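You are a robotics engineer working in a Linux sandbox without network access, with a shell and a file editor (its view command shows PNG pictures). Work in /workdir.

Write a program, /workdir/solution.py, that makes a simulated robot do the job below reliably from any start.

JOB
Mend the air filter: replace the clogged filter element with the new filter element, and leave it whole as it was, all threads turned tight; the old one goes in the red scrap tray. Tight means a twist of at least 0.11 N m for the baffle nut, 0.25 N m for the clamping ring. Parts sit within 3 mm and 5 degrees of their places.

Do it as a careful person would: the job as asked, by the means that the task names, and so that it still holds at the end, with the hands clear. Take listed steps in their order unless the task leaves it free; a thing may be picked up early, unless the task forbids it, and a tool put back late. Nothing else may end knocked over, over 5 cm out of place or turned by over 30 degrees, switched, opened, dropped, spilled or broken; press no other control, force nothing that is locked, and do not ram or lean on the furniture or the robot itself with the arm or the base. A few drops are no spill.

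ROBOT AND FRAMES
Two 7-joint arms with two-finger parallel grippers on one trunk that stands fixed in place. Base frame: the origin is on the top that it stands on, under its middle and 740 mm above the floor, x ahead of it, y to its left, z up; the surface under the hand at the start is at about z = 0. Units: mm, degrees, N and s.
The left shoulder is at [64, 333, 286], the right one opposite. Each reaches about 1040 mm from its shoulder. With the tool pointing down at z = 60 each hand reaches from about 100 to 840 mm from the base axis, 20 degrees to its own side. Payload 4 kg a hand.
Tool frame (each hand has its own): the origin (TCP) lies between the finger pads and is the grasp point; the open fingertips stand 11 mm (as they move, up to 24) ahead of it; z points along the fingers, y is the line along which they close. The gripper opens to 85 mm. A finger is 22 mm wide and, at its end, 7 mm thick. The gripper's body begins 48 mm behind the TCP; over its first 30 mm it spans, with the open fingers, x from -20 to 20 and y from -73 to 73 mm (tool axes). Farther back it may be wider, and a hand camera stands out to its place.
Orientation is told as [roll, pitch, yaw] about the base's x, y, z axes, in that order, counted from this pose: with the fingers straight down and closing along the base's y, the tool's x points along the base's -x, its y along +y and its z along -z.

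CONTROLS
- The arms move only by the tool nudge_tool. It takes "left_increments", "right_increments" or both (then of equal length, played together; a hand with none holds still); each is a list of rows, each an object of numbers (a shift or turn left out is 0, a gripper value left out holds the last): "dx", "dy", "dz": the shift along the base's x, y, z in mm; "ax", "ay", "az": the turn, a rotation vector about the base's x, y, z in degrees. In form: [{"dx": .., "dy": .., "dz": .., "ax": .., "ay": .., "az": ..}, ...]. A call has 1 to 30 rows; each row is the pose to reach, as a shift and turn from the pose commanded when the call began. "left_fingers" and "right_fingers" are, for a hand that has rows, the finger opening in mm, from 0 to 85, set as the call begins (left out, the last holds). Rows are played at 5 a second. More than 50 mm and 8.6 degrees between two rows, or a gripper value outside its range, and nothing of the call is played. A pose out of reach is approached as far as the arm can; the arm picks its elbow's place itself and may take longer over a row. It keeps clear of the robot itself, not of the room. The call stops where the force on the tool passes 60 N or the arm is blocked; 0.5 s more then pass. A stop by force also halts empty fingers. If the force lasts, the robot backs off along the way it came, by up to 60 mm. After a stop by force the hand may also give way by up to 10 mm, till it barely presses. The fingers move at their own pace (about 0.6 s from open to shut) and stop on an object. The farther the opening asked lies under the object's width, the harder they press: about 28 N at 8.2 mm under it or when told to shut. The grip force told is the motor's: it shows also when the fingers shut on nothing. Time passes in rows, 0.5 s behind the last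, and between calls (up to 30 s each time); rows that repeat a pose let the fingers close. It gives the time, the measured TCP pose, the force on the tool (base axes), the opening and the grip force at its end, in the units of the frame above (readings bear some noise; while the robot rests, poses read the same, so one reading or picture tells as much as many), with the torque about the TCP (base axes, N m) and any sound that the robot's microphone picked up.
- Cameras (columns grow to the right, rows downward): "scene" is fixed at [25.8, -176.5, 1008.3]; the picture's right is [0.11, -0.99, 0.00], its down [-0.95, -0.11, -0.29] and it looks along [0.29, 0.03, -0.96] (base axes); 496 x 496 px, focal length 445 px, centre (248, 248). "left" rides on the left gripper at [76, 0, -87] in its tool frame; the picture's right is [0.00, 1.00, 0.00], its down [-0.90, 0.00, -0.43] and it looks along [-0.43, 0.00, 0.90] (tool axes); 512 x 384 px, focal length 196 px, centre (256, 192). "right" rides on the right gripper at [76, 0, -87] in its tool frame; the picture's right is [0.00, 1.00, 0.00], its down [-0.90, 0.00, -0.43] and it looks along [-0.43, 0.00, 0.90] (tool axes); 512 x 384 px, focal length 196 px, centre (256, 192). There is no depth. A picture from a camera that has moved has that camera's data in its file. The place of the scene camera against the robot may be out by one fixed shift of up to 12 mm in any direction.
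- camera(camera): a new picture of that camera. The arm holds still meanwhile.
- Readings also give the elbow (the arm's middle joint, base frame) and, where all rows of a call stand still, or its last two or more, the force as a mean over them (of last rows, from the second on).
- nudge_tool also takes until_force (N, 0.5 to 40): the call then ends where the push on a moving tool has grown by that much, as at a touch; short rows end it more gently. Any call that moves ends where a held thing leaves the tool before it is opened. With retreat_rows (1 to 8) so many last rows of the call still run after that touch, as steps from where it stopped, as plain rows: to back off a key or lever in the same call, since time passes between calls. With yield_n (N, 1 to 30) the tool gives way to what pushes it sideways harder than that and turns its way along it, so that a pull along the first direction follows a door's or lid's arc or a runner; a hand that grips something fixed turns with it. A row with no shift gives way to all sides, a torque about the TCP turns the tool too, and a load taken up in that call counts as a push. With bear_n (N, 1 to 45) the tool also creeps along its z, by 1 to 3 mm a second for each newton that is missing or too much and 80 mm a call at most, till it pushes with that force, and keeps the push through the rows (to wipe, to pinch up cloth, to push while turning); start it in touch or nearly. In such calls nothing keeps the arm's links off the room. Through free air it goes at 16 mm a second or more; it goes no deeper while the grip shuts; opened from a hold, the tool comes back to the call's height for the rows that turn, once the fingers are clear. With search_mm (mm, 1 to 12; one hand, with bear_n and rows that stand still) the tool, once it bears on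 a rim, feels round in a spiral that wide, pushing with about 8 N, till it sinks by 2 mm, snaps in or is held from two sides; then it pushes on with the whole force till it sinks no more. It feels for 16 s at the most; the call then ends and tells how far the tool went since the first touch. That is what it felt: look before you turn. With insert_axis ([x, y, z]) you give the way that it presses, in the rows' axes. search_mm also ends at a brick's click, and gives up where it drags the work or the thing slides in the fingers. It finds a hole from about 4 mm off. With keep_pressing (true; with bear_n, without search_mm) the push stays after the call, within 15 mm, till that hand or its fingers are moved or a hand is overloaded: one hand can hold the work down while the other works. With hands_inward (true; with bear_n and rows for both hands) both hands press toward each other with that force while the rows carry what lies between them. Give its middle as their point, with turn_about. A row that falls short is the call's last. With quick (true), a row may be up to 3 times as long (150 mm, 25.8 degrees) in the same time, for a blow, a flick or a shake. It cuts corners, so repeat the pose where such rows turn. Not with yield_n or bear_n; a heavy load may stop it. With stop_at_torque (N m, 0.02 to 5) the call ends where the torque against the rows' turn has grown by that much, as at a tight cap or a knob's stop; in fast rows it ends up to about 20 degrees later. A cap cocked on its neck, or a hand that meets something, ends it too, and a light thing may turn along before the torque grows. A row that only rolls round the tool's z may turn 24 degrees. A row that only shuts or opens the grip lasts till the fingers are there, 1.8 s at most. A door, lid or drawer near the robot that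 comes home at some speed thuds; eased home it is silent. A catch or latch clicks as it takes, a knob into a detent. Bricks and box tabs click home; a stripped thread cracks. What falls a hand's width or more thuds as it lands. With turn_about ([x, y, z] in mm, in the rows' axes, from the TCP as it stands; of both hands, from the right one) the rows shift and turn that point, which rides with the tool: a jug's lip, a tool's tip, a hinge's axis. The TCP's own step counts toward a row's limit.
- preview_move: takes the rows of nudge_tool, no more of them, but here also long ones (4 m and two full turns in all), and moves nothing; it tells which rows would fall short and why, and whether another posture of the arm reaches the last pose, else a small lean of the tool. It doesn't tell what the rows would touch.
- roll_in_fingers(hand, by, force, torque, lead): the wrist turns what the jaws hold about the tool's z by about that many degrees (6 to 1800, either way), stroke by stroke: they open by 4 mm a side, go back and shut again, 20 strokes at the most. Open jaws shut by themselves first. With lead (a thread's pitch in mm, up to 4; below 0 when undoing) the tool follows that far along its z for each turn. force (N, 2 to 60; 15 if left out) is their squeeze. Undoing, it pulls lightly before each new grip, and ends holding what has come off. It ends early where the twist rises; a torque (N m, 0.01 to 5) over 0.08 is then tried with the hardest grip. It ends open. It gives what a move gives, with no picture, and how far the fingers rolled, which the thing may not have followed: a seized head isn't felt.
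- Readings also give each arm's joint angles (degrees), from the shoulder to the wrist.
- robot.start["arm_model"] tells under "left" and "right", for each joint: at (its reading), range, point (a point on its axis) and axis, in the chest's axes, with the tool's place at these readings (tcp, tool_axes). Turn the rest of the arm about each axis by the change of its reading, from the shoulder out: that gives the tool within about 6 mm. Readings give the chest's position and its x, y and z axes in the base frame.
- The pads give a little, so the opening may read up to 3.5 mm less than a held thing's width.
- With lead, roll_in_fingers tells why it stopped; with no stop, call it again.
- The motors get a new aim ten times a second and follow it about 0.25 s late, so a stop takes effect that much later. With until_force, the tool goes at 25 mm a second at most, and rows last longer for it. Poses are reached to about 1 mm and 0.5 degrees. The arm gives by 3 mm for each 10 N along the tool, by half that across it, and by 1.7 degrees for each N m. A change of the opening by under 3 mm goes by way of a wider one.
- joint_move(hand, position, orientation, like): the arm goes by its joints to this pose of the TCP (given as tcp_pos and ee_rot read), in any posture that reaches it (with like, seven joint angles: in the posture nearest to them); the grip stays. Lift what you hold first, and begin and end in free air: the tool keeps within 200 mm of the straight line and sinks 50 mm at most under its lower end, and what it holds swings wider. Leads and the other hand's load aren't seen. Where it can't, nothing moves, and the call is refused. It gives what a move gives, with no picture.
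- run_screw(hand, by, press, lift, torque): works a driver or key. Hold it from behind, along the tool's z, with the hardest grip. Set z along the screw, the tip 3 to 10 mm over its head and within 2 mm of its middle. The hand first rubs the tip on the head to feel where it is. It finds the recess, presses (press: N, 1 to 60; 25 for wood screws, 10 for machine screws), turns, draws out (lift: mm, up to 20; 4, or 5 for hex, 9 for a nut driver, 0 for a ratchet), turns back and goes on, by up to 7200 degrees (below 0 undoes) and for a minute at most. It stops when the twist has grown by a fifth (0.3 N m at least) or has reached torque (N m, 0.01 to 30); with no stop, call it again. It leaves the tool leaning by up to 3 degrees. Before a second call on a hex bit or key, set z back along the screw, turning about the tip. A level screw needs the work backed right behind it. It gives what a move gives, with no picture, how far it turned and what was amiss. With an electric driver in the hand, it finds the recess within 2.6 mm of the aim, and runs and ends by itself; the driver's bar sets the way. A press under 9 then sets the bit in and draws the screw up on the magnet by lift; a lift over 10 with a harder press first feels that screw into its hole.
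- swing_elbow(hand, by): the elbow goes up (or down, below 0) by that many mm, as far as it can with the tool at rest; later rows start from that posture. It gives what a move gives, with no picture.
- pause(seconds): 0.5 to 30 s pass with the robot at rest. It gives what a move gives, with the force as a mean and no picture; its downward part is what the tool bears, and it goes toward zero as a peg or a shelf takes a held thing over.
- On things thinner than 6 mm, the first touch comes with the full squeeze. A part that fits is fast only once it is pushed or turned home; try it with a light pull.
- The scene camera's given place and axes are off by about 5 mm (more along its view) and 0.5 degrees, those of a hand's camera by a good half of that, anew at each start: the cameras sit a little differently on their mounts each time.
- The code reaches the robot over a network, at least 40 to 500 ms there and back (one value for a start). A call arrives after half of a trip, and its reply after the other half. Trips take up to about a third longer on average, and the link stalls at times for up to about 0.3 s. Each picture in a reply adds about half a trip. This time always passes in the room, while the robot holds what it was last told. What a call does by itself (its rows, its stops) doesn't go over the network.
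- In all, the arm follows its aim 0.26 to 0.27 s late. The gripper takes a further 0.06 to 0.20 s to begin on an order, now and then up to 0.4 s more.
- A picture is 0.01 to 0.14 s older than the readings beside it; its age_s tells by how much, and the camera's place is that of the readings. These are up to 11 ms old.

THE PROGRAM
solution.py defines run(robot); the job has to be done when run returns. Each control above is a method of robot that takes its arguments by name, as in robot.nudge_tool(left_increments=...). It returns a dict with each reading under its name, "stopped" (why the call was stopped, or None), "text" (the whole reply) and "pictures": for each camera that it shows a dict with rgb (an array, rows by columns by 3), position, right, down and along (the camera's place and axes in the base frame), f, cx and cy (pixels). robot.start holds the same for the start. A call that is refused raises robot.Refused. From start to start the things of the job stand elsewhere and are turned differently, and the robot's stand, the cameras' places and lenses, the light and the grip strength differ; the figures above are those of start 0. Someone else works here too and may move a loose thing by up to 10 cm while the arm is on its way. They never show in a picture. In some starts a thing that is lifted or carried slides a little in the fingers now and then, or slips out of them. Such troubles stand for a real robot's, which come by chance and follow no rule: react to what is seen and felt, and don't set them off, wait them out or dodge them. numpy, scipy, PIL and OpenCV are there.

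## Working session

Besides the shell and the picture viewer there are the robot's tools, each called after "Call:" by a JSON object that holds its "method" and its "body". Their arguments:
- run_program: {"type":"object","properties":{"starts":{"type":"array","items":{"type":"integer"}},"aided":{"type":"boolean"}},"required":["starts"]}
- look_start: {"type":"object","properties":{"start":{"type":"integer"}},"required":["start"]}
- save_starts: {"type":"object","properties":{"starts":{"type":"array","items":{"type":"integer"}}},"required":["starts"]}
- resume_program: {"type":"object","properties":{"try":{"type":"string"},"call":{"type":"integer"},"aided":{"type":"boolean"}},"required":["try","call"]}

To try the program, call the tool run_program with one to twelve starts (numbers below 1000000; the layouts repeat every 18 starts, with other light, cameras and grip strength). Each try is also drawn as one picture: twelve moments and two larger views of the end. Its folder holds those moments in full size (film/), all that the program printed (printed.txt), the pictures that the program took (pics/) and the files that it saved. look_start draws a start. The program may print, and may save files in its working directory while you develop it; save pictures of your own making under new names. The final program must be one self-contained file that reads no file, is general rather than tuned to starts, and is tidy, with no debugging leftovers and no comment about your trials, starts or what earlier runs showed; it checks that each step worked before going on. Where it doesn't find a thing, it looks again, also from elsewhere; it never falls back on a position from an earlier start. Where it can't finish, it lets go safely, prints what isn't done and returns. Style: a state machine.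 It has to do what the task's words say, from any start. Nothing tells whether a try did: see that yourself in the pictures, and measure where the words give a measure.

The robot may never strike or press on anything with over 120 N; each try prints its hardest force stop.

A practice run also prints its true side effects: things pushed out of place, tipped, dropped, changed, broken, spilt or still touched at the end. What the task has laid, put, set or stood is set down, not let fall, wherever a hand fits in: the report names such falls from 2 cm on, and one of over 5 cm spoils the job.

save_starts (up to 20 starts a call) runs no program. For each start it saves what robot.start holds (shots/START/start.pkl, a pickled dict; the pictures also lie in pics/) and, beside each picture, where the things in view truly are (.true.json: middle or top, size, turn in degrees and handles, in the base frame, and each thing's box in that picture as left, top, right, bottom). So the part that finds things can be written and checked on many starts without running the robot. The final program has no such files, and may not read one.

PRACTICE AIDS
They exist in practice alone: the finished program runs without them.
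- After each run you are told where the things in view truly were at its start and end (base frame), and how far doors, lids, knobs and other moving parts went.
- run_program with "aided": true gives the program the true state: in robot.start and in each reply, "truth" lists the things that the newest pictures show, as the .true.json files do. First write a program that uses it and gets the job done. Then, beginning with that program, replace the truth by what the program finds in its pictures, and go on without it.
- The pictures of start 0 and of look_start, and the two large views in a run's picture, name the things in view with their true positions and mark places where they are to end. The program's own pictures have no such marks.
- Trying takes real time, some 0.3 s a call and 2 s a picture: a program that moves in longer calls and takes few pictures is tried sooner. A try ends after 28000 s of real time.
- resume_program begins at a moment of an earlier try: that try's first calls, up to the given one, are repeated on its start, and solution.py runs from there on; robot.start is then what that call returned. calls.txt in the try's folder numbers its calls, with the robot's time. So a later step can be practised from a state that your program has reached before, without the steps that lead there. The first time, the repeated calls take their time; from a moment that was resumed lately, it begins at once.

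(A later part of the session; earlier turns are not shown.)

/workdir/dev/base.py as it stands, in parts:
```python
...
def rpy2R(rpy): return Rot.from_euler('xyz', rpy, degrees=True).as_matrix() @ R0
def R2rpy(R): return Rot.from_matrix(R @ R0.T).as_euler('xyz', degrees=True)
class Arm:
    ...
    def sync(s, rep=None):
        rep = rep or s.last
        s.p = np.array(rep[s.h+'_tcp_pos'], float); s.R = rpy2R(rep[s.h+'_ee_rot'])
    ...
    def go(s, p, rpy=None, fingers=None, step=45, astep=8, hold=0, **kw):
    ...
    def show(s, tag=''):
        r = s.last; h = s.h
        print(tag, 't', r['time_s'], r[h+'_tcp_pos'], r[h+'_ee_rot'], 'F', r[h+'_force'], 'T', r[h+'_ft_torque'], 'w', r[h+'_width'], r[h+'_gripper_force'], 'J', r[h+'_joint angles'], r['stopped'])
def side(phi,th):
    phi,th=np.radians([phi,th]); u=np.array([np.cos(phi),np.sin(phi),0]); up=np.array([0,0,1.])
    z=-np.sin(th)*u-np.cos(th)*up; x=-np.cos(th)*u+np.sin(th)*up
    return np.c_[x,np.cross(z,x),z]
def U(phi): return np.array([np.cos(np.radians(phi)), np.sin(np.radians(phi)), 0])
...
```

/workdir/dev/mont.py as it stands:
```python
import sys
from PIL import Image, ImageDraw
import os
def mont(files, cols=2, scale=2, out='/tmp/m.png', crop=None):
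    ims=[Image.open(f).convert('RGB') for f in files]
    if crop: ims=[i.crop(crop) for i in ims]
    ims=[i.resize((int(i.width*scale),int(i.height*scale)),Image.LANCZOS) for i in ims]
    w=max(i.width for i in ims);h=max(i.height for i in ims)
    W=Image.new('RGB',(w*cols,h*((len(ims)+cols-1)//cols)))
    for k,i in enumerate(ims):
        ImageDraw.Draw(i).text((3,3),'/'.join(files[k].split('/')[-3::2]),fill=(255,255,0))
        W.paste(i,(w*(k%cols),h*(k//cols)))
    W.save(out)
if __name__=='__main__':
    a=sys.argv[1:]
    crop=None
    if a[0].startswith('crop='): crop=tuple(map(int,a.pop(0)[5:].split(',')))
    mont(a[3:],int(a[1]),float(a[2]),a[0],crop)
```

```bash
cd /workdir; R=runs/003_start0; grep -v newelem $R/printed.txt | cut -c1-220; ls $R/pics/*.png; python3 dev/mont.py /tmp/m.png 3 1.3 $(ls $R/pics/*.png | grep -v 000_)
```

```text
 t 2.5 [259.4, -119.5, 279.8] [0.0, -0.1, 70.2] F [0.3, -0.3, 0.8] T [0.01, -0.02, 0.03] w 85.3 0.0 J [74.6, 26.4, 13.9, 77.6, -6.2, 76.8, 49.1] None
 t 6.8 [229.6, -143.6, 130.4] [0.0, 72.0, 75.0] F [-0.2, 0.0, 0.1] T [0.02, 0.01, -0.03] w 85.3 0.1 J [58.1, 56.3, 27.8, 132.6, -115.1, 94.8, 174.9] None
STOPPED stopped in row 2 (left hand): the arm was blocked; the commanded pose is now the measured one
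 t 8.3 [218.4, -186.3, 80.9] [1.5, 78.3, 76.1] F [-0.4, 0.4, 0.5] T [-0.02, -0.02, 0.01] w 85.3 0.0 J [64.2, 70.6, 27.0, 124.8, -126.4, 106.4, 174.6] stopped in row 2 (left hand): the arm was blocked; the commanded pose 
STOPPED stopped in row 2 (left hand): the arm was blocked (hand on something outside); the commanded pose is now the measured one
 t 9.5 [213.5, -184.1, 78.8] [5.6, 77.6, 79.1] F [0.9, 0.2, -0.2] T [-0.03, 0.01, 0.0] w 85.3 0.1 J [64.3, 70.5, 27.3, 124.8, -125.1, 105.9, 174.0] stopped in row 2 (left hand): the arm was blocked (hand on something out
STOPPED stopped in row 1 (left hand): the arm was blocked; the commanded pose is now the measured one
 t 10.7 [210.2, -184.0, 76.9] [7.1, 77.1, 79.8] F [0.3, 0.0, -0.2] T [-0.02, -0.01, 0.01] w 85.3 0.0 J [64.6, 70.3, 27.5, 124.6, -124.4, 105.3, 173.5] stopped in row 1 (left hand): the arm was blocked; the commanded pose
grip t 13.6 [210.0, -184.1, 77.0] [7.2, 77.1, 79.8] F [0.0, -0.3, -1.1] T [0.0, 0.02, 0.02] w 50.5 0.1 J [64.6, 70.3, 27.5, 124.6, -124.3, 105.3, 173.5] None
STOPPED stopped in row 3 (left hand): the arm was blocked; the commanded pose is now the measured one
42 t 14.9 [206.1, -187.3, 76.7] [7.0, 77.0, 78.0] F [-1.4, 0.2, -0.5] T [-0.02, -0.06, 0.03] w 50.5 0.0 J [64.9, 70.1, 27.9, 123.3, -123.0, 104.7, 172.8] stopped in row 3 (left hand): the arm was blocked; the commanded p
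44 t 18.0 [216.1, -233.7, 70.9] [4.1, 70.5, 46.7] F [16.5, 34.2, 9.7] T [0.6, 0.08, -1.18] w 72.1 16.0 J [65.2, 71.2, 35.3, 88.9, -99.6, 100.6, 151.8] None
46 t 19.2 [216.8, -233.8, 70.6] [3.3, 70.7, 47.6] F [16.7, 36.1, 10.7] T [0.6, 0.08, -1.27] w 73.4 17.6 J [65.2, 70.8, 35.0, 90.7, -100.8, 100.0, 152.8] None
48 t 20.5 [217.3, -233.0, 70.7] [2.9, 70.2, 49.3] F [17.5, 37.2, 11.3] T [0.63, 0.08, -1.3] w 73.3 17.8 J [65.6, 70.0, 35.0, 93.2, -102.0, 98.9, 153.6] None
50 t 21.9 [212.4, -234.2, 69.1] [2.5, 70.4, 51.2] F [11.2, 35.6, 7.0] T [0.41, -0.01, -0.86] w 83.0 15.6 J [66.3, 69.5, 34.3, 96.2, -104.1, 97.8, 155.1] None
55 t 23.4 [211.6, -232.4, 68.4] [1.8, 70.6, 55.4] F [7.5, 39.2, 8.2] T [0.31, -0.11, -0.87] w 84.4 15.8 J [66.9, 68.5, 33.4, 101.8, -108.0, 96.2, 157.7] None
66 t 25.2 [207.0, -231.6, 66.0] [2.2, 70.6, 67.3] F [4.6, 41.7, 4.6] T [0.24, -0.02, -0.66] w 87.9 16.4 J [69.6, 66.9, 31.0, 113.3, -119.7, 93.6, 162.1] None
77 t 27.1 [198.9, -234.1, 64.1] [0.7, 70.9, 78.5] F [-7.5, 33.9, 2.3] T [-0.04, -0.17, 0.47] w 79.5 17.1 J [73.8, 66.1, 26.0, 123.6, -136.9, 92.0, 166.8] None
88 t 29.1 [199.9, -241.0, 64.5] [-1.6, 71.0, 87.4] F [-3.1, 18.8, -3.2] T [-0.08, -0.35, 0.52] w 75.6 12.0 J [81.5, 66.6, 24.5, 128.7, -155.3, 91.8, 164.8] None
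99 t 30.9 [204.1, -246.0, 67.4] [-1.0, 71.6, 98.4] F [4.1, 6.0, -3.6] T [-0.05, -0.15, 0.03] w 70.1 8.1 J [90.5, 67.1, 24.1, 130.7, -173.3, 88.7, 159.1] None
110 t 32.0 [204.2, -245.8, 68.2] [-0.8, 72.1, 100.3] F [2.2, 8.1, -1.8] T [-0.24, -0.27, -0.29] w 68.9 7.2 J [78.2, 64.6, 6.6, 130.4, -174.8, 87.4, 175.4] None
open t 36.4 [204.2, -245.4, 68.4] [-2.0, 72.4, 99.1] F [0.1, -1.2, -0.1] T [0.0, -0.02, 0.01] w 85.2 0.1 J [78.3, 64.8, 6.7, 130.5, -175.0, 88.0, 175.7] None
runs/003_start0/pics/000_left.png
runs/003_start0/pics/000_right.png
runs/003_start0/pics/000_scene.png
runs/003_start0/pics/004_left.png
runs/003_start0/pics/006_left.png
runs/003_start0/pics/008_left.png
runs/003_start0/pics/010_left.png
runs/003_start0/pics/011_scene.png
runs/003_start0/pics/012_right.png
runs/003_start0/pics/014_left.png
runs/003_start0/pics/029_left.png
runs/003_start0/pics/030_scene.png
runs/003_start0/pics/032_left.png
```

View /tmp/m.png

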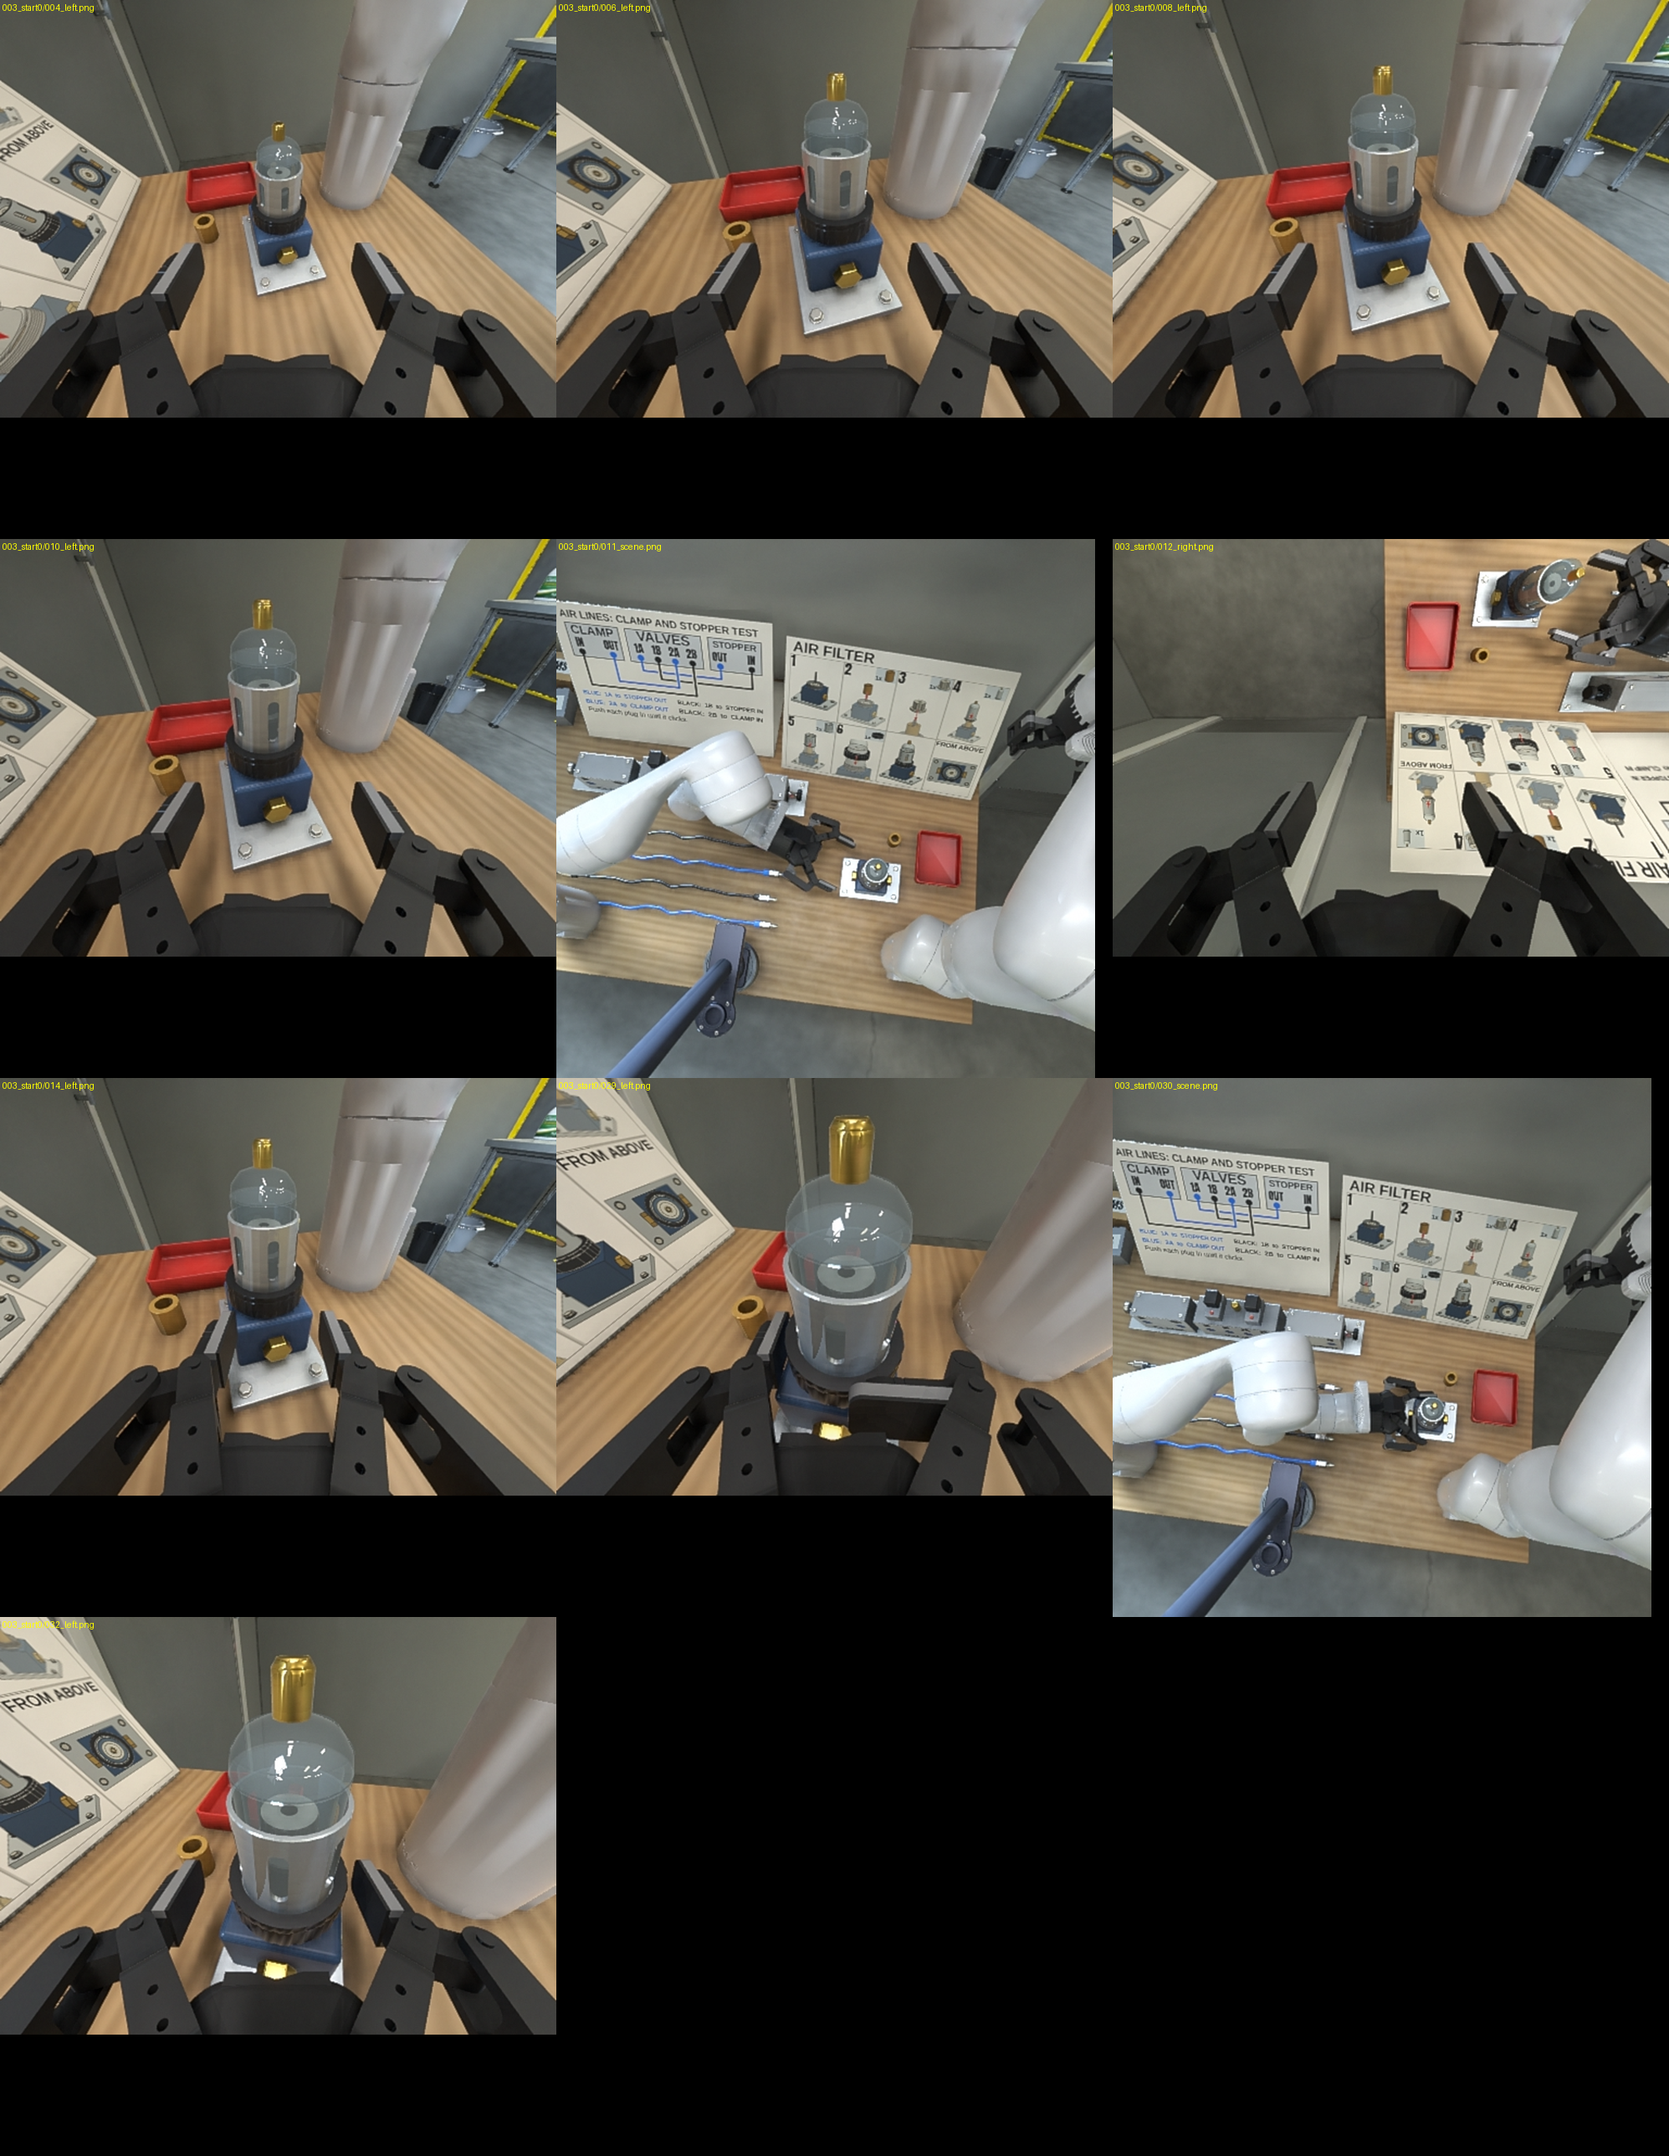

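```bash
cd /workdir; cat > dev/vis.py <<'EOF'
import numpy as np, json, cv2
from PIL import Image, ImageDraw
def load(f):
    p=json.load(open(f.replace('.png','.json')))
    for k in ('position','right','down','along'): p[k]=np.array(p[k],float)
    p['rgb']=np.array(Image.open(f).convert('RGB')); return p
def ray(p,u,v): return p['along']+p['right']*(u-p['cx'])/p['f']+p['down']*(v-p['cy'])/p['f']
def onz(p,u,v,z):
    d=ray(p,u,v); return p['position']+d*(z-p['position'][2])/d[2]
def proj(p,X):
    d=np.asarray(X,float)-p['position']; w=d@p['along']
    return np.stack([p['cx']+p['f']*(d@p['right'])/w, p['cy']+p['f']*(d@p['down'])/w],-1)
def tri(obs):
    A=np.zeros((3,3));b=np.zeros(3)
    for p,u,v in obs:
        d=ray(p,u,v);d/=np.linalg.norm(d);P=np.eye(3)-np.outer(d,d);A+=P;b+=P@p['position']
    return np.linalg.solve(A,b)
def zoom(p,box,s,curves=(),grid=20):
    im=Image.fromarray(p['rgb']).crop(box).resize(((box[2]-box[0])*s,(box[3]-box[1])*s),Image.BICUBIC)
    d=ImageDraw.Draw(im)
    if grid:
        for x in range(-(-box[0]//grid)*grid,box[2],grid): d.line([((x-box[0])*s,0),((x-box[0])*s,6)],fill='yellow'); d.text(((x-box[0])*s+2,6),str(x),fill='yellow')
        for y in range(-(-box[1]//grid)*grid,box[3],grid): d.line([(0,(y-box[1])*s),(6,(y-box[1])*s)],fill='yellow'); d.text((8,(y-box[1])*s),str(y),fill='yellow')
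    for c in curves:
        uv=(proj(p,c)-box[:2])*s
        for a in uv: d.point(tuple(a),fill=(0,255,0)); d.point((a[0]+1,a[1]),fill=(0,255,0))
    return im
def circ(c,r,z,n=90):
    a=np.linspace(0,2*np.pi,n); return np.c_[c[0]+r*np.cos(a),c[1]+r*np.sin(a),np.full(n,z)]
def rect(c,hx,hy,z,n=30):
    t=np.linspace(-1,1,n); o=np.ones(n)
    return np.c_[c[0]+hx*np.r_[t,t,o,-o],c[1]+hy*np.r_[o,-o,t,t],np.full(4*n,z)]
def hcat(ims,out):
    W=Image.new('RGB',(sum(i.width for i in ims),max(i.height for i in ims)));x=0
    for i in ims: W.paste(i,(x,0));x+=i.width
    W.save(out)
EOF
cat > /tmp/a.py <<'EOF'
import sys; sys.path.insert(0,'/workdir/dev')
from vis import *
c=(200,-250)
a=load('runs/003_start0/pics/010_left.png'); b=load('runs/003_start0/pics/032_left.png')
cv=[circ(c,30,78),circ(c,30,59),circ(c,22.5,123),circ(c,5,162),circ(c,5,148),rect(c,32,32,56),rect(c,40,55,6)]
hcat([zoom(a,(180,40,320,320),4,cv),zoom(b,(180,20,360,350),4,cv)],'/tmp/m.png')
s=load('shots/0/pics/000_scene.png'); l=load('shots/0/pics/000_left.png')
hcat([zoom(s,(0,180,250,270),4),zoom(l,(220,90,460,160),4)],'/tmp/m2.png')
EOF
python3 /tmp/a.py
```

```text
(no output)
```

View /tmp/m.png

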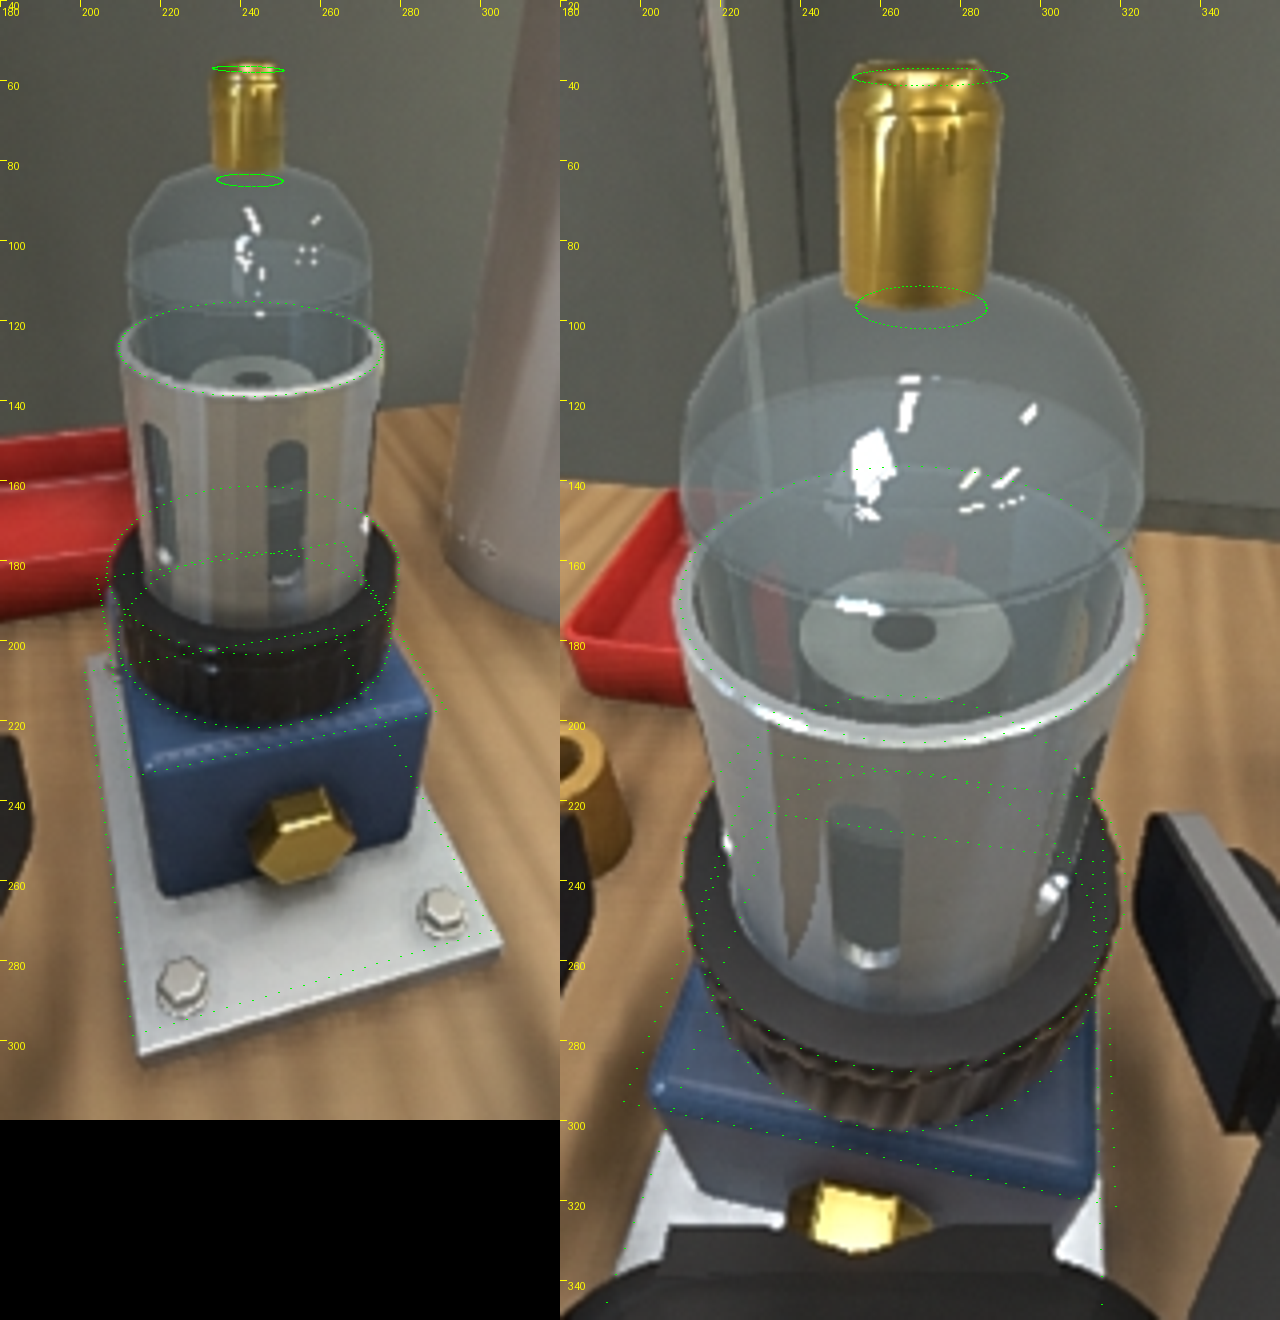

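View /tmp/m2.png

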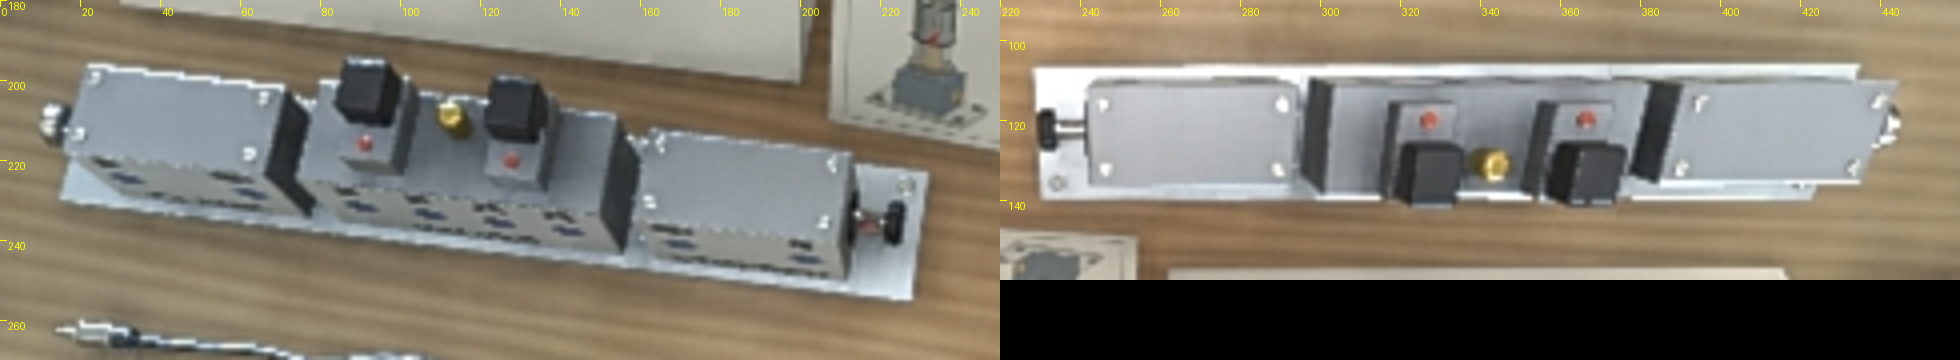

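```bash
cd /workdir; cat > /tmp/a.py <<'EOF'
import sys; sys.path.insert(0,'/workdir/dev')
from vis import *
np.set_printoptions(precision=0,suppress=True)
s=load('shots/0/pics/000_scene.png'); l=load('shots/0/pics/000_left.png')
for n,a,b in [('stop screw near-right',(206,235.5),(246,116)),('far-right',(208,221),(246.5,132.5)),('near-left',(162,230.5),(290.5,116)),('valve red',(127.5,220),(327,120)),('coil',(128,205),(327,134)),('valve2 red',(91,216),(366.5,120)),('brass',(112,208),(344,131)),('plate corner',(228,255),(228.5,107)),('clamp',(62,218.5),(395,116))]:
    print(n,tri([(s,*a),(l,*b)]))
print(onz(s,160,400,0),onz(s,380,445,0),onz(s,390,240,0),onz(s,205,356,7),onz(s,210,286,7))
EOF
python3 /tmp/a.py; cat runs/003_start0/calls.txt | head -8; ls runs/003_start0/film
```

```text
stop screw near-right [334. -47.  51.]
far-right [371. -46.  48.]
near-left [335.  56.  46.]
valve red [342. 131.  74.]
coil [368. 128.  99.]
valve2 red [340. 213.  82.]
brass [364. 170.  81.]
plate corner [317. -96. -30.]
clamp [333. 284.  64.]
[-30.   7.   0.] [ -65. -464.    0.] [ 388. -475.    0.] [ 72. -77.   7.] [227. -66.   7.]
1 2.5 s nudge_tool
2 6.8 s nudge_tool
3 7.0 s camera
4 8.3 s nudge_tool
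5 8.5 s camera
6 9.5 s nudge_tool
7 9.6 s camera
8 10.7 s nudge_tool
00_0s.png
01_7s.png
02_7s.png
03_11s.png
04_18s.png
05_18s.png
06_23s.png
07_23s.png
08_29s.png
09_32s.png
10_32s.png
11_37s.png
```

View /workdir/runs/003_start0/pics/011_scene.png

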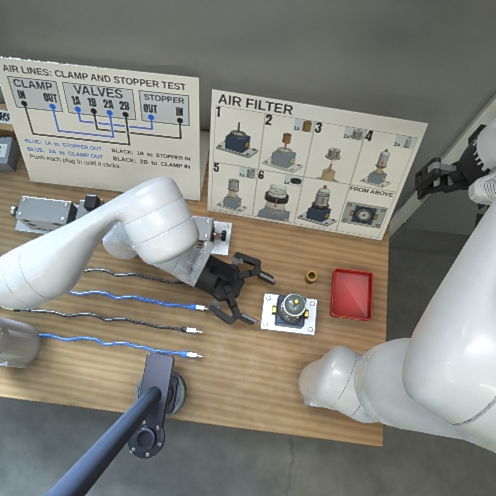

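```bash
cd /workdir; cat >> dev/base.py <<'EOF'
Z=np.array([0,0,1.])
def rows_to(arm, poses):
    out=[]
    for p,R in poses:
        rv=Rot.from_matrix(R@arm.R.T).as_rotvec(degrees=True)
        out.append(dict(zip(('dx','dy','dz','ax','ay','az'), map(float,np.r_[p-arm.p,rv]))))
    return out
def play(arm, poses, fingers=None, **kw):
    a={arm.h+'_increments': rows_to(arm,poses)}
    if fingers is not None: a[arm.h+'_fingers']=fingers
    arm.last=rep=arm.r.nudge_tool(**a,**kw)
    if rep['stopped']: print('STOPPED',rep['stopped']); arm.sync()
    else: arm.p,arm.R=poses[-1]
    return rep
def jm(arm,p,R,like):
    arm.last=arm.r.joint_move(hand=arm.h,position=[float(v) for v in p],orientation=[float(v) for v in R2rpy(R)],like=like)
    arm.p,arm.R=np.array(p,float),R
def T(rep,name):
    for t in rep.get('truth',[]):
        if name in t['name']: return (t['centre'],t['yaw'],t['tilt'])
def extra(rep):
    return [l for l in rep['text'].split('\n') if not l.startswith(('left','right','chest','time_s'))]
EOF
cat > dev/e3.py <<'EOF'
def run(robot):
    L = Arm(robot, 'left')
    c = np.array([200,-250,0.]); TH=62
    def ring(phi,back=5,z=78): return (c+U(phi)*back+Z*z, side(phi,TH))
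    def axt():
        r=L.last; p=np.array(r['left_tcp_pos']); F=np.array(r['left_force']); t=np.array(r['left_ft_torque'])+np.cross((p-c)/1000,F); return round(t[2],2)
    L.go([260,-120,300],[0,0,70]); L.show()
    jm(L,*ring(80,90,200),[55,50,-8,122,41,-60,5]); L.show('jm'); print(extra(L.last))
    L.go(ring(80,70,110)[0]); L.show()
    r=L.go(ring(80)[0], step=10, until_force=6); L.show()
    if r['stopped']: return
    robot.camera(camera='left')
    r=play(L,[ring(p) for p in np.linspace(80,40,9)[1:]]); L.show()
    if r['stopped']: return
    robot.camera(camera='left');robot.camera(camera='scene')
    L.go(L.p, fingers=50, hold=5); L.show('grip')
    r=robot.camera(camera='left'); print(T(r,'ring'))
    last=40
    for phi in list(range(43,56,3))+list(range(65,106,10)):
        r=play(L,[ring(p) for p in np.linspace(last,phi,4)[1:]]+[ring(phi)]*2); last=phi; L.show(phi); print('     ',axt(),T(r,'ring'),extra(r))
        if r['stopped']: return
    robot.camera(camera='left');robot.camera(camera='scene')
    for k in range(16):
        L.go(L.p, fingers=75, hold=2)
        r=play(L,[ring(p) for p in np.linspace(105,40,10)[1:]]+[ring(40)]*1)
        if r['stopped']: return
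        L.go(L.p, fingers=50, hold=3); w=L.last['left_width']
        r=play(L,[ring(p) for p in np.linspace(40,105,12)[1:]]+[ring(105)]*2); print(k,w,r['time_s'],r['left_force'],r['left_tcp_pos'],axt(),T(r,'ring'),T(r,'guard')[1],extra(r))
        if r['stopped']: return
        r=play(L,[ring(105,z=80)]*4); print('    pull',r['left_force'],T(r,'ring'))
        r=play(L,[ring(105)]*2)
    robot.camera(camera='left')
EOF
cat dev/base.py dev/e3.py > solution.py
```

```text
(no output)
```

Call:
{"method": "run_program", "body": {"starts": [0], "aided": true}}

```text
start 0: the program ran to its end; ended at 237 s after 119 calls; force stops 0; side effects: filter ring is still touched; picture: runs/004_start0/film.png
truly, at the start (base frame, mm): new filter element middle [288.0, -291.0, 16.0], turned 36.0 degrees; filter bowl middle [200.0, -250.0, 111.0], turned -90.0 degrees; bowl guard middle [200.0, -250.0, 97.0], turned -90.0 degrees; baffle nut middle [200.0, -250.0, 106.0], turned -90.0 degrees; clamping ring middle [200.0, -250.0, 68.0], turned -90.0 degrees; red scrap tray top [260.0, -385.0, 4.0], turned -90.0 degrees; scrap tray middle [260.0, -385.0, 13.0], turned -90.0 degrees; leaflet middle [509.0, -246.0, 133.0], turned -93.0 degrees
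truly, at the end (base frame, mm): new filter element middle [288.0, -291.0, 16.0], turned 36.0 degrees; filter bowl middle [200.0, -250.0, 111.0], turned -90.0 degrees; bowl guard middle [200.0, -250.0, 97.0], turned -90.0 degrees; baffle nut middle [200.0, -250.0, 106.0], turned -90.0 degrees; clamping ring middle [200.0, -250.0, 75.0], turned -66.0 degrees; red scrap tray top [260.0, -385.0, 4.0], turned -90.0 degrees; scrap tray middle [260.0, -385.0, 13.0], turned -90.0 degrees; blue tube plug middle [189.0, -53.0, 7.0], turned -90.0 degrees; black tube plug middle [241.0, -44.0, 7.0], turned -90.0 degrees; blue tube plug middle [85.0, -51.0, 7.0], turned -90.0 degrees; leaflet middle [509.0, -246.0, 133.0], turned -93.0 degrees
) -90.0 []
    pull [0.0, 3.4, -2.4] ([200.0, -250.0, 69.0], 41.0, 0)
1 59.2 60.9 [-1.3, -0.6, 2.0] [198.5, -245.0, 77.7] 0.03 ([200.0, -250.0, 69.0], 106.0, 0) -90.0 []
    pull [-0.4, 0.6, -5.7] ([200.0, -250.0, 69.0], 106.0, 0)
2 59.1 73.4 [0.5, -1.2, 1.6] [198.9, -245.0, 78.0] 0.04 ([200.0, -250.0, 70.0], 171.0, 0) -90.0 []
    pull [0.0, -0.5, -4.8] ([200.0, -250.0, 70.0], 171.0, 0)
3 59.2 85.9 [-0.4, 1.9, 3.8] [198.6, -244.7, 79.0] 0.04 ([200.0, -250.0, 70.0], -124.0, 0) -90.0 []
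    pull [-0.6, -0.3, -3.4] ([200.0, -250.0, 70.0], -124.0, 0)
4 58.7 98.2 [-0.6, -0.9, 0.1] [198.7, -244.7, 77.8] 0.05 ([200.0, -250.0, 70.0], -60.0, 0) -90.0 []
    pull [-1.0, -1.0, -6.9] ([200.0, -250.0, 70.0], -60.0, 0)
5 58.5 111.9 [0.1, 0.3, -0.4] [198.5, -244.7, 78.3] 0.04 ([200.0, -250.0, 71.0], 5.0, 0) -90.0 []
    pull [0.4, -1.0, -6.0] ([200.0, -250.0, 71.0], 5.0, 0)
6 58.7 124.2 [-0.6, -3.5, 0.0] [198.7, -245.5, 78.4] 0.03 ([200.0, -250.0, 71.0], 70.0, 0) -90.0 []
    pull [-1.0, -0.6, -2.8] ([200.0, -250.0, 71.0], 70.0, 0)
7 58.8 136.3 [-0.2, -0.4, 0.5] [198.7, -245.0, 78.1] 0.03 ([200.0, -250.0, 72.0], 135.0, 0) -90.0 []
    pull [-0.2, -0.1, -2.4] ([200.0, -250.0, 72.0], 135.0, 0)
8 59.2 148.7 [-0.1, -1.6, 1.9] [198.7, -245.0, 79.1] -0.02 ([200.0, -250.0, 72.0], -161.0, 0) -90.0 []
    pull [0.6, -1.1, -2.3] ([200.0, -250.0, 72.0], -161.0, 0)
9 59.0 160.8 [-2.0, -1.3, 3.5] [198.6, -244.8, 78.5] 0.03 ([200.0, -250.0, 72.0], -95.0, 0) -90.0 []
    pull [-0.8, -1.2, -2.7] ([200.0, -250.0, 72.0], -95.0, 0)
10 59.4 172.8 [0.0, 0.5, 2.8] [198.5, -245.0, 78.7] 0.02 ([200.0, -250.0, 73.0], -31.0, 0) -90.0 []
    pull [0.0, -0.5, -2.9] ([200.0, -250.0, 73.0], -31.0, 0)
11 59.3 184.9 [1.2, -0.3, 1.0] [198.7, -244.8, 78.1] 0.05 ([200.0, -250.0, 73.0], 34.0, 0) -90.0 []
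    pull [2.8, -0.9, -2.9] ([200.0, -250.0, 73.0], 34.0, 0)
12 59.1 197.1 [-0.1, -1.0, 2.2] [198.8, -245.2, 78.5] -0.01 ([200.0, -250.0, 73.0], 99.0, 0) -90.0 []
    pull [1.6, -5.0, -1.1] ([200.0, -250.0, 73.0], 99.0, 0)
13 58.8 209.8 [0.6, 2.3, 1.0] [198.6, -244.6, 78.2] -0.04 ([200.0, -250.0, 74.0], 164.0, 0) -90.0 []
    pull [-0.9, 2.6, -4.9] ([200.0, -250.0, 74.0], 164.0, 0)
14 58.2 222.1 [-0.2, 2.9, 0.4] [198.7, -244.8, 78.6] 0.06 ([200.0, -250.0, 74.0], -132.0, 0) -90.0 []
    pull [-0.2, 2.2, -6.4] ([200.0, -250.0, 74.0], -132.0, 0)
15 58.8 234.6 [-0.2, -0.5, -0.6] [198.9, -245.7, 78.1] -0.01 ([200.0, -250.0, 74.0], -66.0, 0) -90.0 []
    pull [-0.4, -0.7, -0.5] ([200.0, -249.0, 76.0], -66.0, 0)
```

```bash
cd /workdir; cut -c1-230 runs/004_start0/printed.txt
```

```text
 t 2.5 [259.8, -119.9, 299.6] [-0.1, -0.1, 70.3] F [0.4, 0.1, 0.6] T [-0.02, -0.01, 0.03] w 85.3 0.0 J [74.8, 25.9, 14.3, 74.8, -6.1, 80.2, 48.9] None
jm t 10.7 [215.8, -161.3, 200.5] [0.0, 61.9, 80.1] F [-0.2, 0.2, 0.1] T [0.02, 0.01, -0.03] w 85.3 0.1 J [38.0, 31.5, -12.5, 132.9, 59.1, -47.3, -11.8] None
[]
 t 11.9 [211.4, -181.7, 110.0] [-0.1, 61.9, 79.9] F [-1.5, 0.2, 0.1] T [-0.01, 0.0, 0.0] w 85.3 0.1 J [43.9, 48.2, -8.8, 131.5, 48.1, -56.6, 4.4] None
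 t 15.5 [201.0, -244.9, 77.6] [0.0, 61.9, 80.0] F [-0.5, -0.3, 0.3] T [0.01, 0.01, 0.02] w 85.3 0.1 J [50.9, 54.1, -9.9, 122.3, 41.5, -53.6, 3.8] None
 t 18.0 [203.4, -247.7, 77.5] [0.2, 61.7, 40.0] F [-0.8, 0.7, -0.3] T [0.0, 0.0, 0.01] w 85.3 0.1 J [44.8, 61.3, -6.8, 86.6, 111.7, -62.7, -37.3] None
grip t 20.6 [203.4, -247.1, 78.7] [0.2, 61.7, 40.2] F [-0.3, 0.6, 3.5] T [-0.09, 0.04, 0.11] w 59.5 21.8 J [44.7, 61.2, -6.8, 86.8, 111.6, -62.7, -37.2] None
([200.0, -250.0, 68.0], -89.0, 0)
43 t 22.5 [203.2, -247.0, 78.8] [0.1, 61.8, 42.8] F [-1.7, -0.4, 2.5] T [-0.11, -0.06, -0.11] w 59.5 21.9 J [44.2, 60.3, -7.5, 89.8, 108.7, -60.2, -35.3] None
      -0.11 ([200.0, -250.0, 68.0], -87.0, 0) []
46 t 24.2 [203.0, -246.8, 78.8] [0.1, 61.8, 46.2] F [-0.5, -1.9, 3.4] T [0.1, 0.07, 0.06] w 59.5 22.5 J [43.5, 59.3, -8.5, 93.5, 104.7, -57.1, -32.6] None
      0.06 ([200.0, -250.0, 68.0], -83.0, 0) []
49 t 26.3 [202.9, -246.6, 78.8] [0.1, 61.8, 49.1] F [0.8, -3.0, 3.5] T [0.02, 0.03, 0.01] w 59.5 27.6 J [43.0, 58.6, -9.4, 96.5, 100.9, -54.7, -30.1] None
      -0.0 ([200.0, -250.0, 68.0], -80.0, 0) []
52 t 28.0 [202.6, -246.3, 79.2] [0.2, 61.9, 52.3] F [0.6, -2.7, 2.2] T [0.1, 0.02, 0.01] w 59.5 27.8 J [42.5, 58.0, -10.4, 99.5, 96.6, -52.3, -27.1] None
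      0.0 ([200.0, -250.0, 68.0], -77.0, 0) []
55 t 29.6 [202.4, -246.2, 79.2] [0.1, 61.9, 55.1] F [1.0, -3.6, 2.1] T [0.02, -0.02, 0.0] w 59.5 27.8 J [42.1, 57.4, -11.3, 102.3, 92.1, -50.3, -23.9] None
      -0.01 ([200.0, -250.0, 68.0], -74.0, 0) []
65 t 31.3 [201.9, -246.0, 79.1] [0.1, 62.1, 64.8] F [0.3, -1.7, 3.4] T [0.07, -0.06, 0.02] w 59.5 27.5 J [42.1, 56.0, -13.8, 111.1, 73.0, -46.6, -10.7] None
      0.02 ([200.0, -250.0, 68.0], -64.0, 0) []
75 t 33.1 [201.1, -245.6, 79.3] [0.0, 62.2, 74.8] F [-0.7, 0.1, 3.3] T [-0.05, -0.02, 0.04] w 59.5 27.3 J [45.9, 54.9, -13.2, 118.9, 51.3, -49.6, 1.7] None
      0.04 ([200.0, -250.0, 68.0], -54.0, 0) []
85 t 34.7 [200.2, -245.5, 78.9] [-0.1, 62.2, 85.0] F [0.4, 1.5, 3.9] T [-0.05, 0.02, 0.03] w 59.5 27.8 J [52.5, 54.4, -11.9, 125.1, 31.0, -56.0, 8.8] None
      0.03 ([200.0, -250.0, 69.0], -44.0, 0) []
95 t 36.4 [199.7, -245.5, 79.2] [-0.2, 62.1, 94.8] F [0.7, -2.2, 3.4] T [-0.01, 0.05, 0.01] w 59.5 28.3 J [59.9, 54.3, -11.9, 128.7, 12.6, -61.9, 11.4] None
      0.01 ([200.0, -250.0, 69.0], -34.0, 0) []
105 t 38.1 [198.7, -245.5, 79.3] [-0.2, 62.3, 104.8] F [-0.1, -0.8, 4.5] T [0.09, 0.01, 0.05] w 59.5 27.7 J [67.7, 54.7, -13.1, 129.8, -5.7, -66.6, 11.6] None
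      0.05 ([200.0, -250.0, 69.0], -24.0, 0) []
0 59.2 48.7 [-0.1, 4.1, 2.9] [198.7, -245.2, 78.2] -0.01 ([200.0, -250.0, 69.0], 41.0, 0) -90.0 []
    pull [0.0, 3.4, -2.4] ([200.0, -250.0, 69.0], 41.0, 0)
1 59.2 60.9 [-1.3, -0.6, 2.0] [198.5, -245.0, 77.7] 0.03 ([200.0, -250.0, 69.0], 106.0, 0) -90.0 []
    pull [-0.4, 0.6, -5.7] ([200.0, -250.0, 69.0], 106.0, 0)
2 59.1 73.4 [0.5, -1.2, 1.6] [198.9, -245.0, 78.0] 0.04 ([200.0, -250.0, 70.0], 171.0, 0) -90.0 []
    pull [0.0, -0.5, -4.8] ([200.0, -250.0, 70.0], 171.0, 0)
3 59.2 85.9 [-0.4, 1.9, 3.8] [198.6, -244.7, 79.0] 0.04 ([200.0, -250.0, 70.0], -124.0, 0) -90.0 []
    pull [-0.6, -0.3, -3.4] ([200.0, -250.0, 70.0], -124.0, 0)
4 58.7 98.2 [-0.6, -0.9, 0.1] [198.7, -244.7, 77.8] 0.05 ([200.0, -250.0, 70.0], -60.0, 0) -90.0 []
    pull [-1.0, -1.0, -6.9] ([200.0, -250.0, 70.0], -60.0, 0)
5 58.5 111.9 [0.1, 0.3, -0.4] [198.5, -244.7, 78.3] 0.04 ([200.0, -250.0, 71.0], 5.0, 0) -90.0 []
    pull [0.4, -1.0, -6.0] ([200.0, -250.0, 71.0], 5.0, 0)
6 58.7 124.2 [-0.6, -3.5, 0.0] [198.7, -245.5, 78.4] 0.03 ([200.0, -250.0, 71.0], 70.0, 0) -90.0 []
    pull [-1.0, -0.6, -2.8] ([200.0, -250.0, 71.0], 70.0, 0)
7 58.8 136.3 [-0.2, -0.4, 0.5] [198.7, -245.0, 78.1] 0.03 ([200.0, -250.0, 72.0], 135.0, 0) -90.0 []
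    pull [-0.2, -0.1, -2.4] ([200.0, -250.0, 72.0], 135.0, 0)
8 59.2 148.7 [-0.1, -1.6, 1.9] [198.7, -245.0, 79.1] -0.02 ([200.0, -250.0, 72.0], -161.0, 0) -90.0 []
    pull [0.6, -1.1, -2.3] ([200.0, -250.0, 72.0], -161.0, 0)
9 59.0 160.8 [-2.0, -1.3, 3.5] [198.6, -244.8, 78.5] 0.03 ([200.0, -250.0, 72.0], -95.0, 0) -90.0 []
    pull [-0.8, -1.2, -2.7] ([200.0, -250.0, 72.0], -95.0, 0)
10 59.4 172.8 [0.0, 0.5, 2.8] [198.5, -245.0, 78.7] 0.02 ([200.0, -250.0, 73.0], -31.0, 0) -90.0 []
    pull [0.0, -0.5, -2.9] ([200.0, -250.0, 73.0], -31.0, 0)
11 59.3 184.9 [1.2, -0.3, 1.0] [198.7, -244.8, 78.1] 0.05 ([200.0, -250.0, 73.0], 34.0, 0) -90.0 []
    pull [2.8, -0.9, -2.9] ([200.0, -250.0, 73.0], 34.0, 0)
12 59.1 197.1 [-0.1, -1.0, 2.2] [198.8, -245.2, 78.5] -0.01 ([200.0, -250.0, 73.0], 99.0, 0) -90.0 []
    pull [1.6, -5.0, -1.1] ([200.0, -250.0, 73.0], 99.0, 0)
13 58.8 209.8 [0.6, 2.3, 1.0] [198.6, -244.6, 78.2] -0.04 ([200.0, -250.0, 74.0], 164.0, 0) -90.0 []
    pull [-0.9, 2.6, -4.9] ([200.0, -250.0, 74.0], 164.0, 0)
14 58.2 222.1 [-0.2, 2.9, 0.4] [198.7, -244.8, 78.6] 0.06 ([200.0, -250.0, 74.0], -132.0, 0) -90.0 []
    pull [-0.2, 2.2, -6.4] ([200.0, -250.0, 74.0], -132.0, 0)
15 58.8 234.6 [-0.2, -0.5, -0.6] [198.9, -245.7, 78.1] -0.01 ([200.0, -250.0, 74.0], -66.0, 0) -90.0 []
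    pull [-0.4, -0.7, -0.5] ([200.0, -249.0, 76.0], -66.0, 0)
```

```bash
cd /workdir; tail -4 runs/004_start0/calls.txt; cat > dev/e4.py <<'EOF'
def run(robot):
    L = Arm(robot, 'left')
    c = np.array([200,-250,0.]); TH=62
    def ring(phi,back=5,z=78): return (c+U(phi)*back+Z*z, side(phi,TH))
    def st(tag): L.show(tag); print('      ',[T(L.last,n) for n in ('ring','guard','filter bowl')],extra(L.last))
    for z in (82,86,90,78):
        play(L,[ring(105,z=z)]*4); st(z)
    L.go(L.p, fingers=80, hold=3); st('open')
    play(L,[ring(p) for p in np.linspace(105,80,5)[1:]]); 
    L.go(ring(80,70,110)[0],fingers=85); robot.camera(camera='left'); L.go(ring(80,90,230)[0])
    jm(L,c+Z*240,rpy2R([0,0,90]),[77,42,3,55,-2,83,15]); st('jm')
    L.go(c+Z*160); L.go(c+Z*143,step=5,until_force=6,fingers=60); st('down')
    robot.camera(camera='left')
    L.go(L.p, fingers=25, hold=4); st('grip')
    robot.camera(camera='left')
    for z in (145,148,152,158,170):
        r=L.go(c+Z*z,step=3,hold=2); st(z)
        if abs(r['left_force'][2])>15: return
    L.go(c+Z*215,step=15,hold=2); st('up')
    robot.camera(camera='left');robot.camera(camera='right')
    L.go([110,-160,215],step=25); L.go([110,-160,95],step=25); st('over')
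    robot.camera(camera='left')
    L.go([110,-160,75],step=2,until_force=3); st('touch')
    L.go(L.p, fingers=60, hold=4); st('open')
    L.go([110,-160,180]); st('up');robot.camera(camera='left')
    L.go(c+Z*180); robot.camera(camera='left')
    L.go(c+Z*135); robot.camera(camera='left')
    L.go(c+Z*135+[0,60,0],[0,30,90]); robot.camera(camera='left')
    L.go(c+Z*135,[0,0,90])
EOF
cat dev/base.py dev/e4.py > solution.py
```

```text
116 234.6 s nudge_tool
117 236.1 s nudge_tool
118 237.2 s nudge_tool
119 237.3 s camera
```

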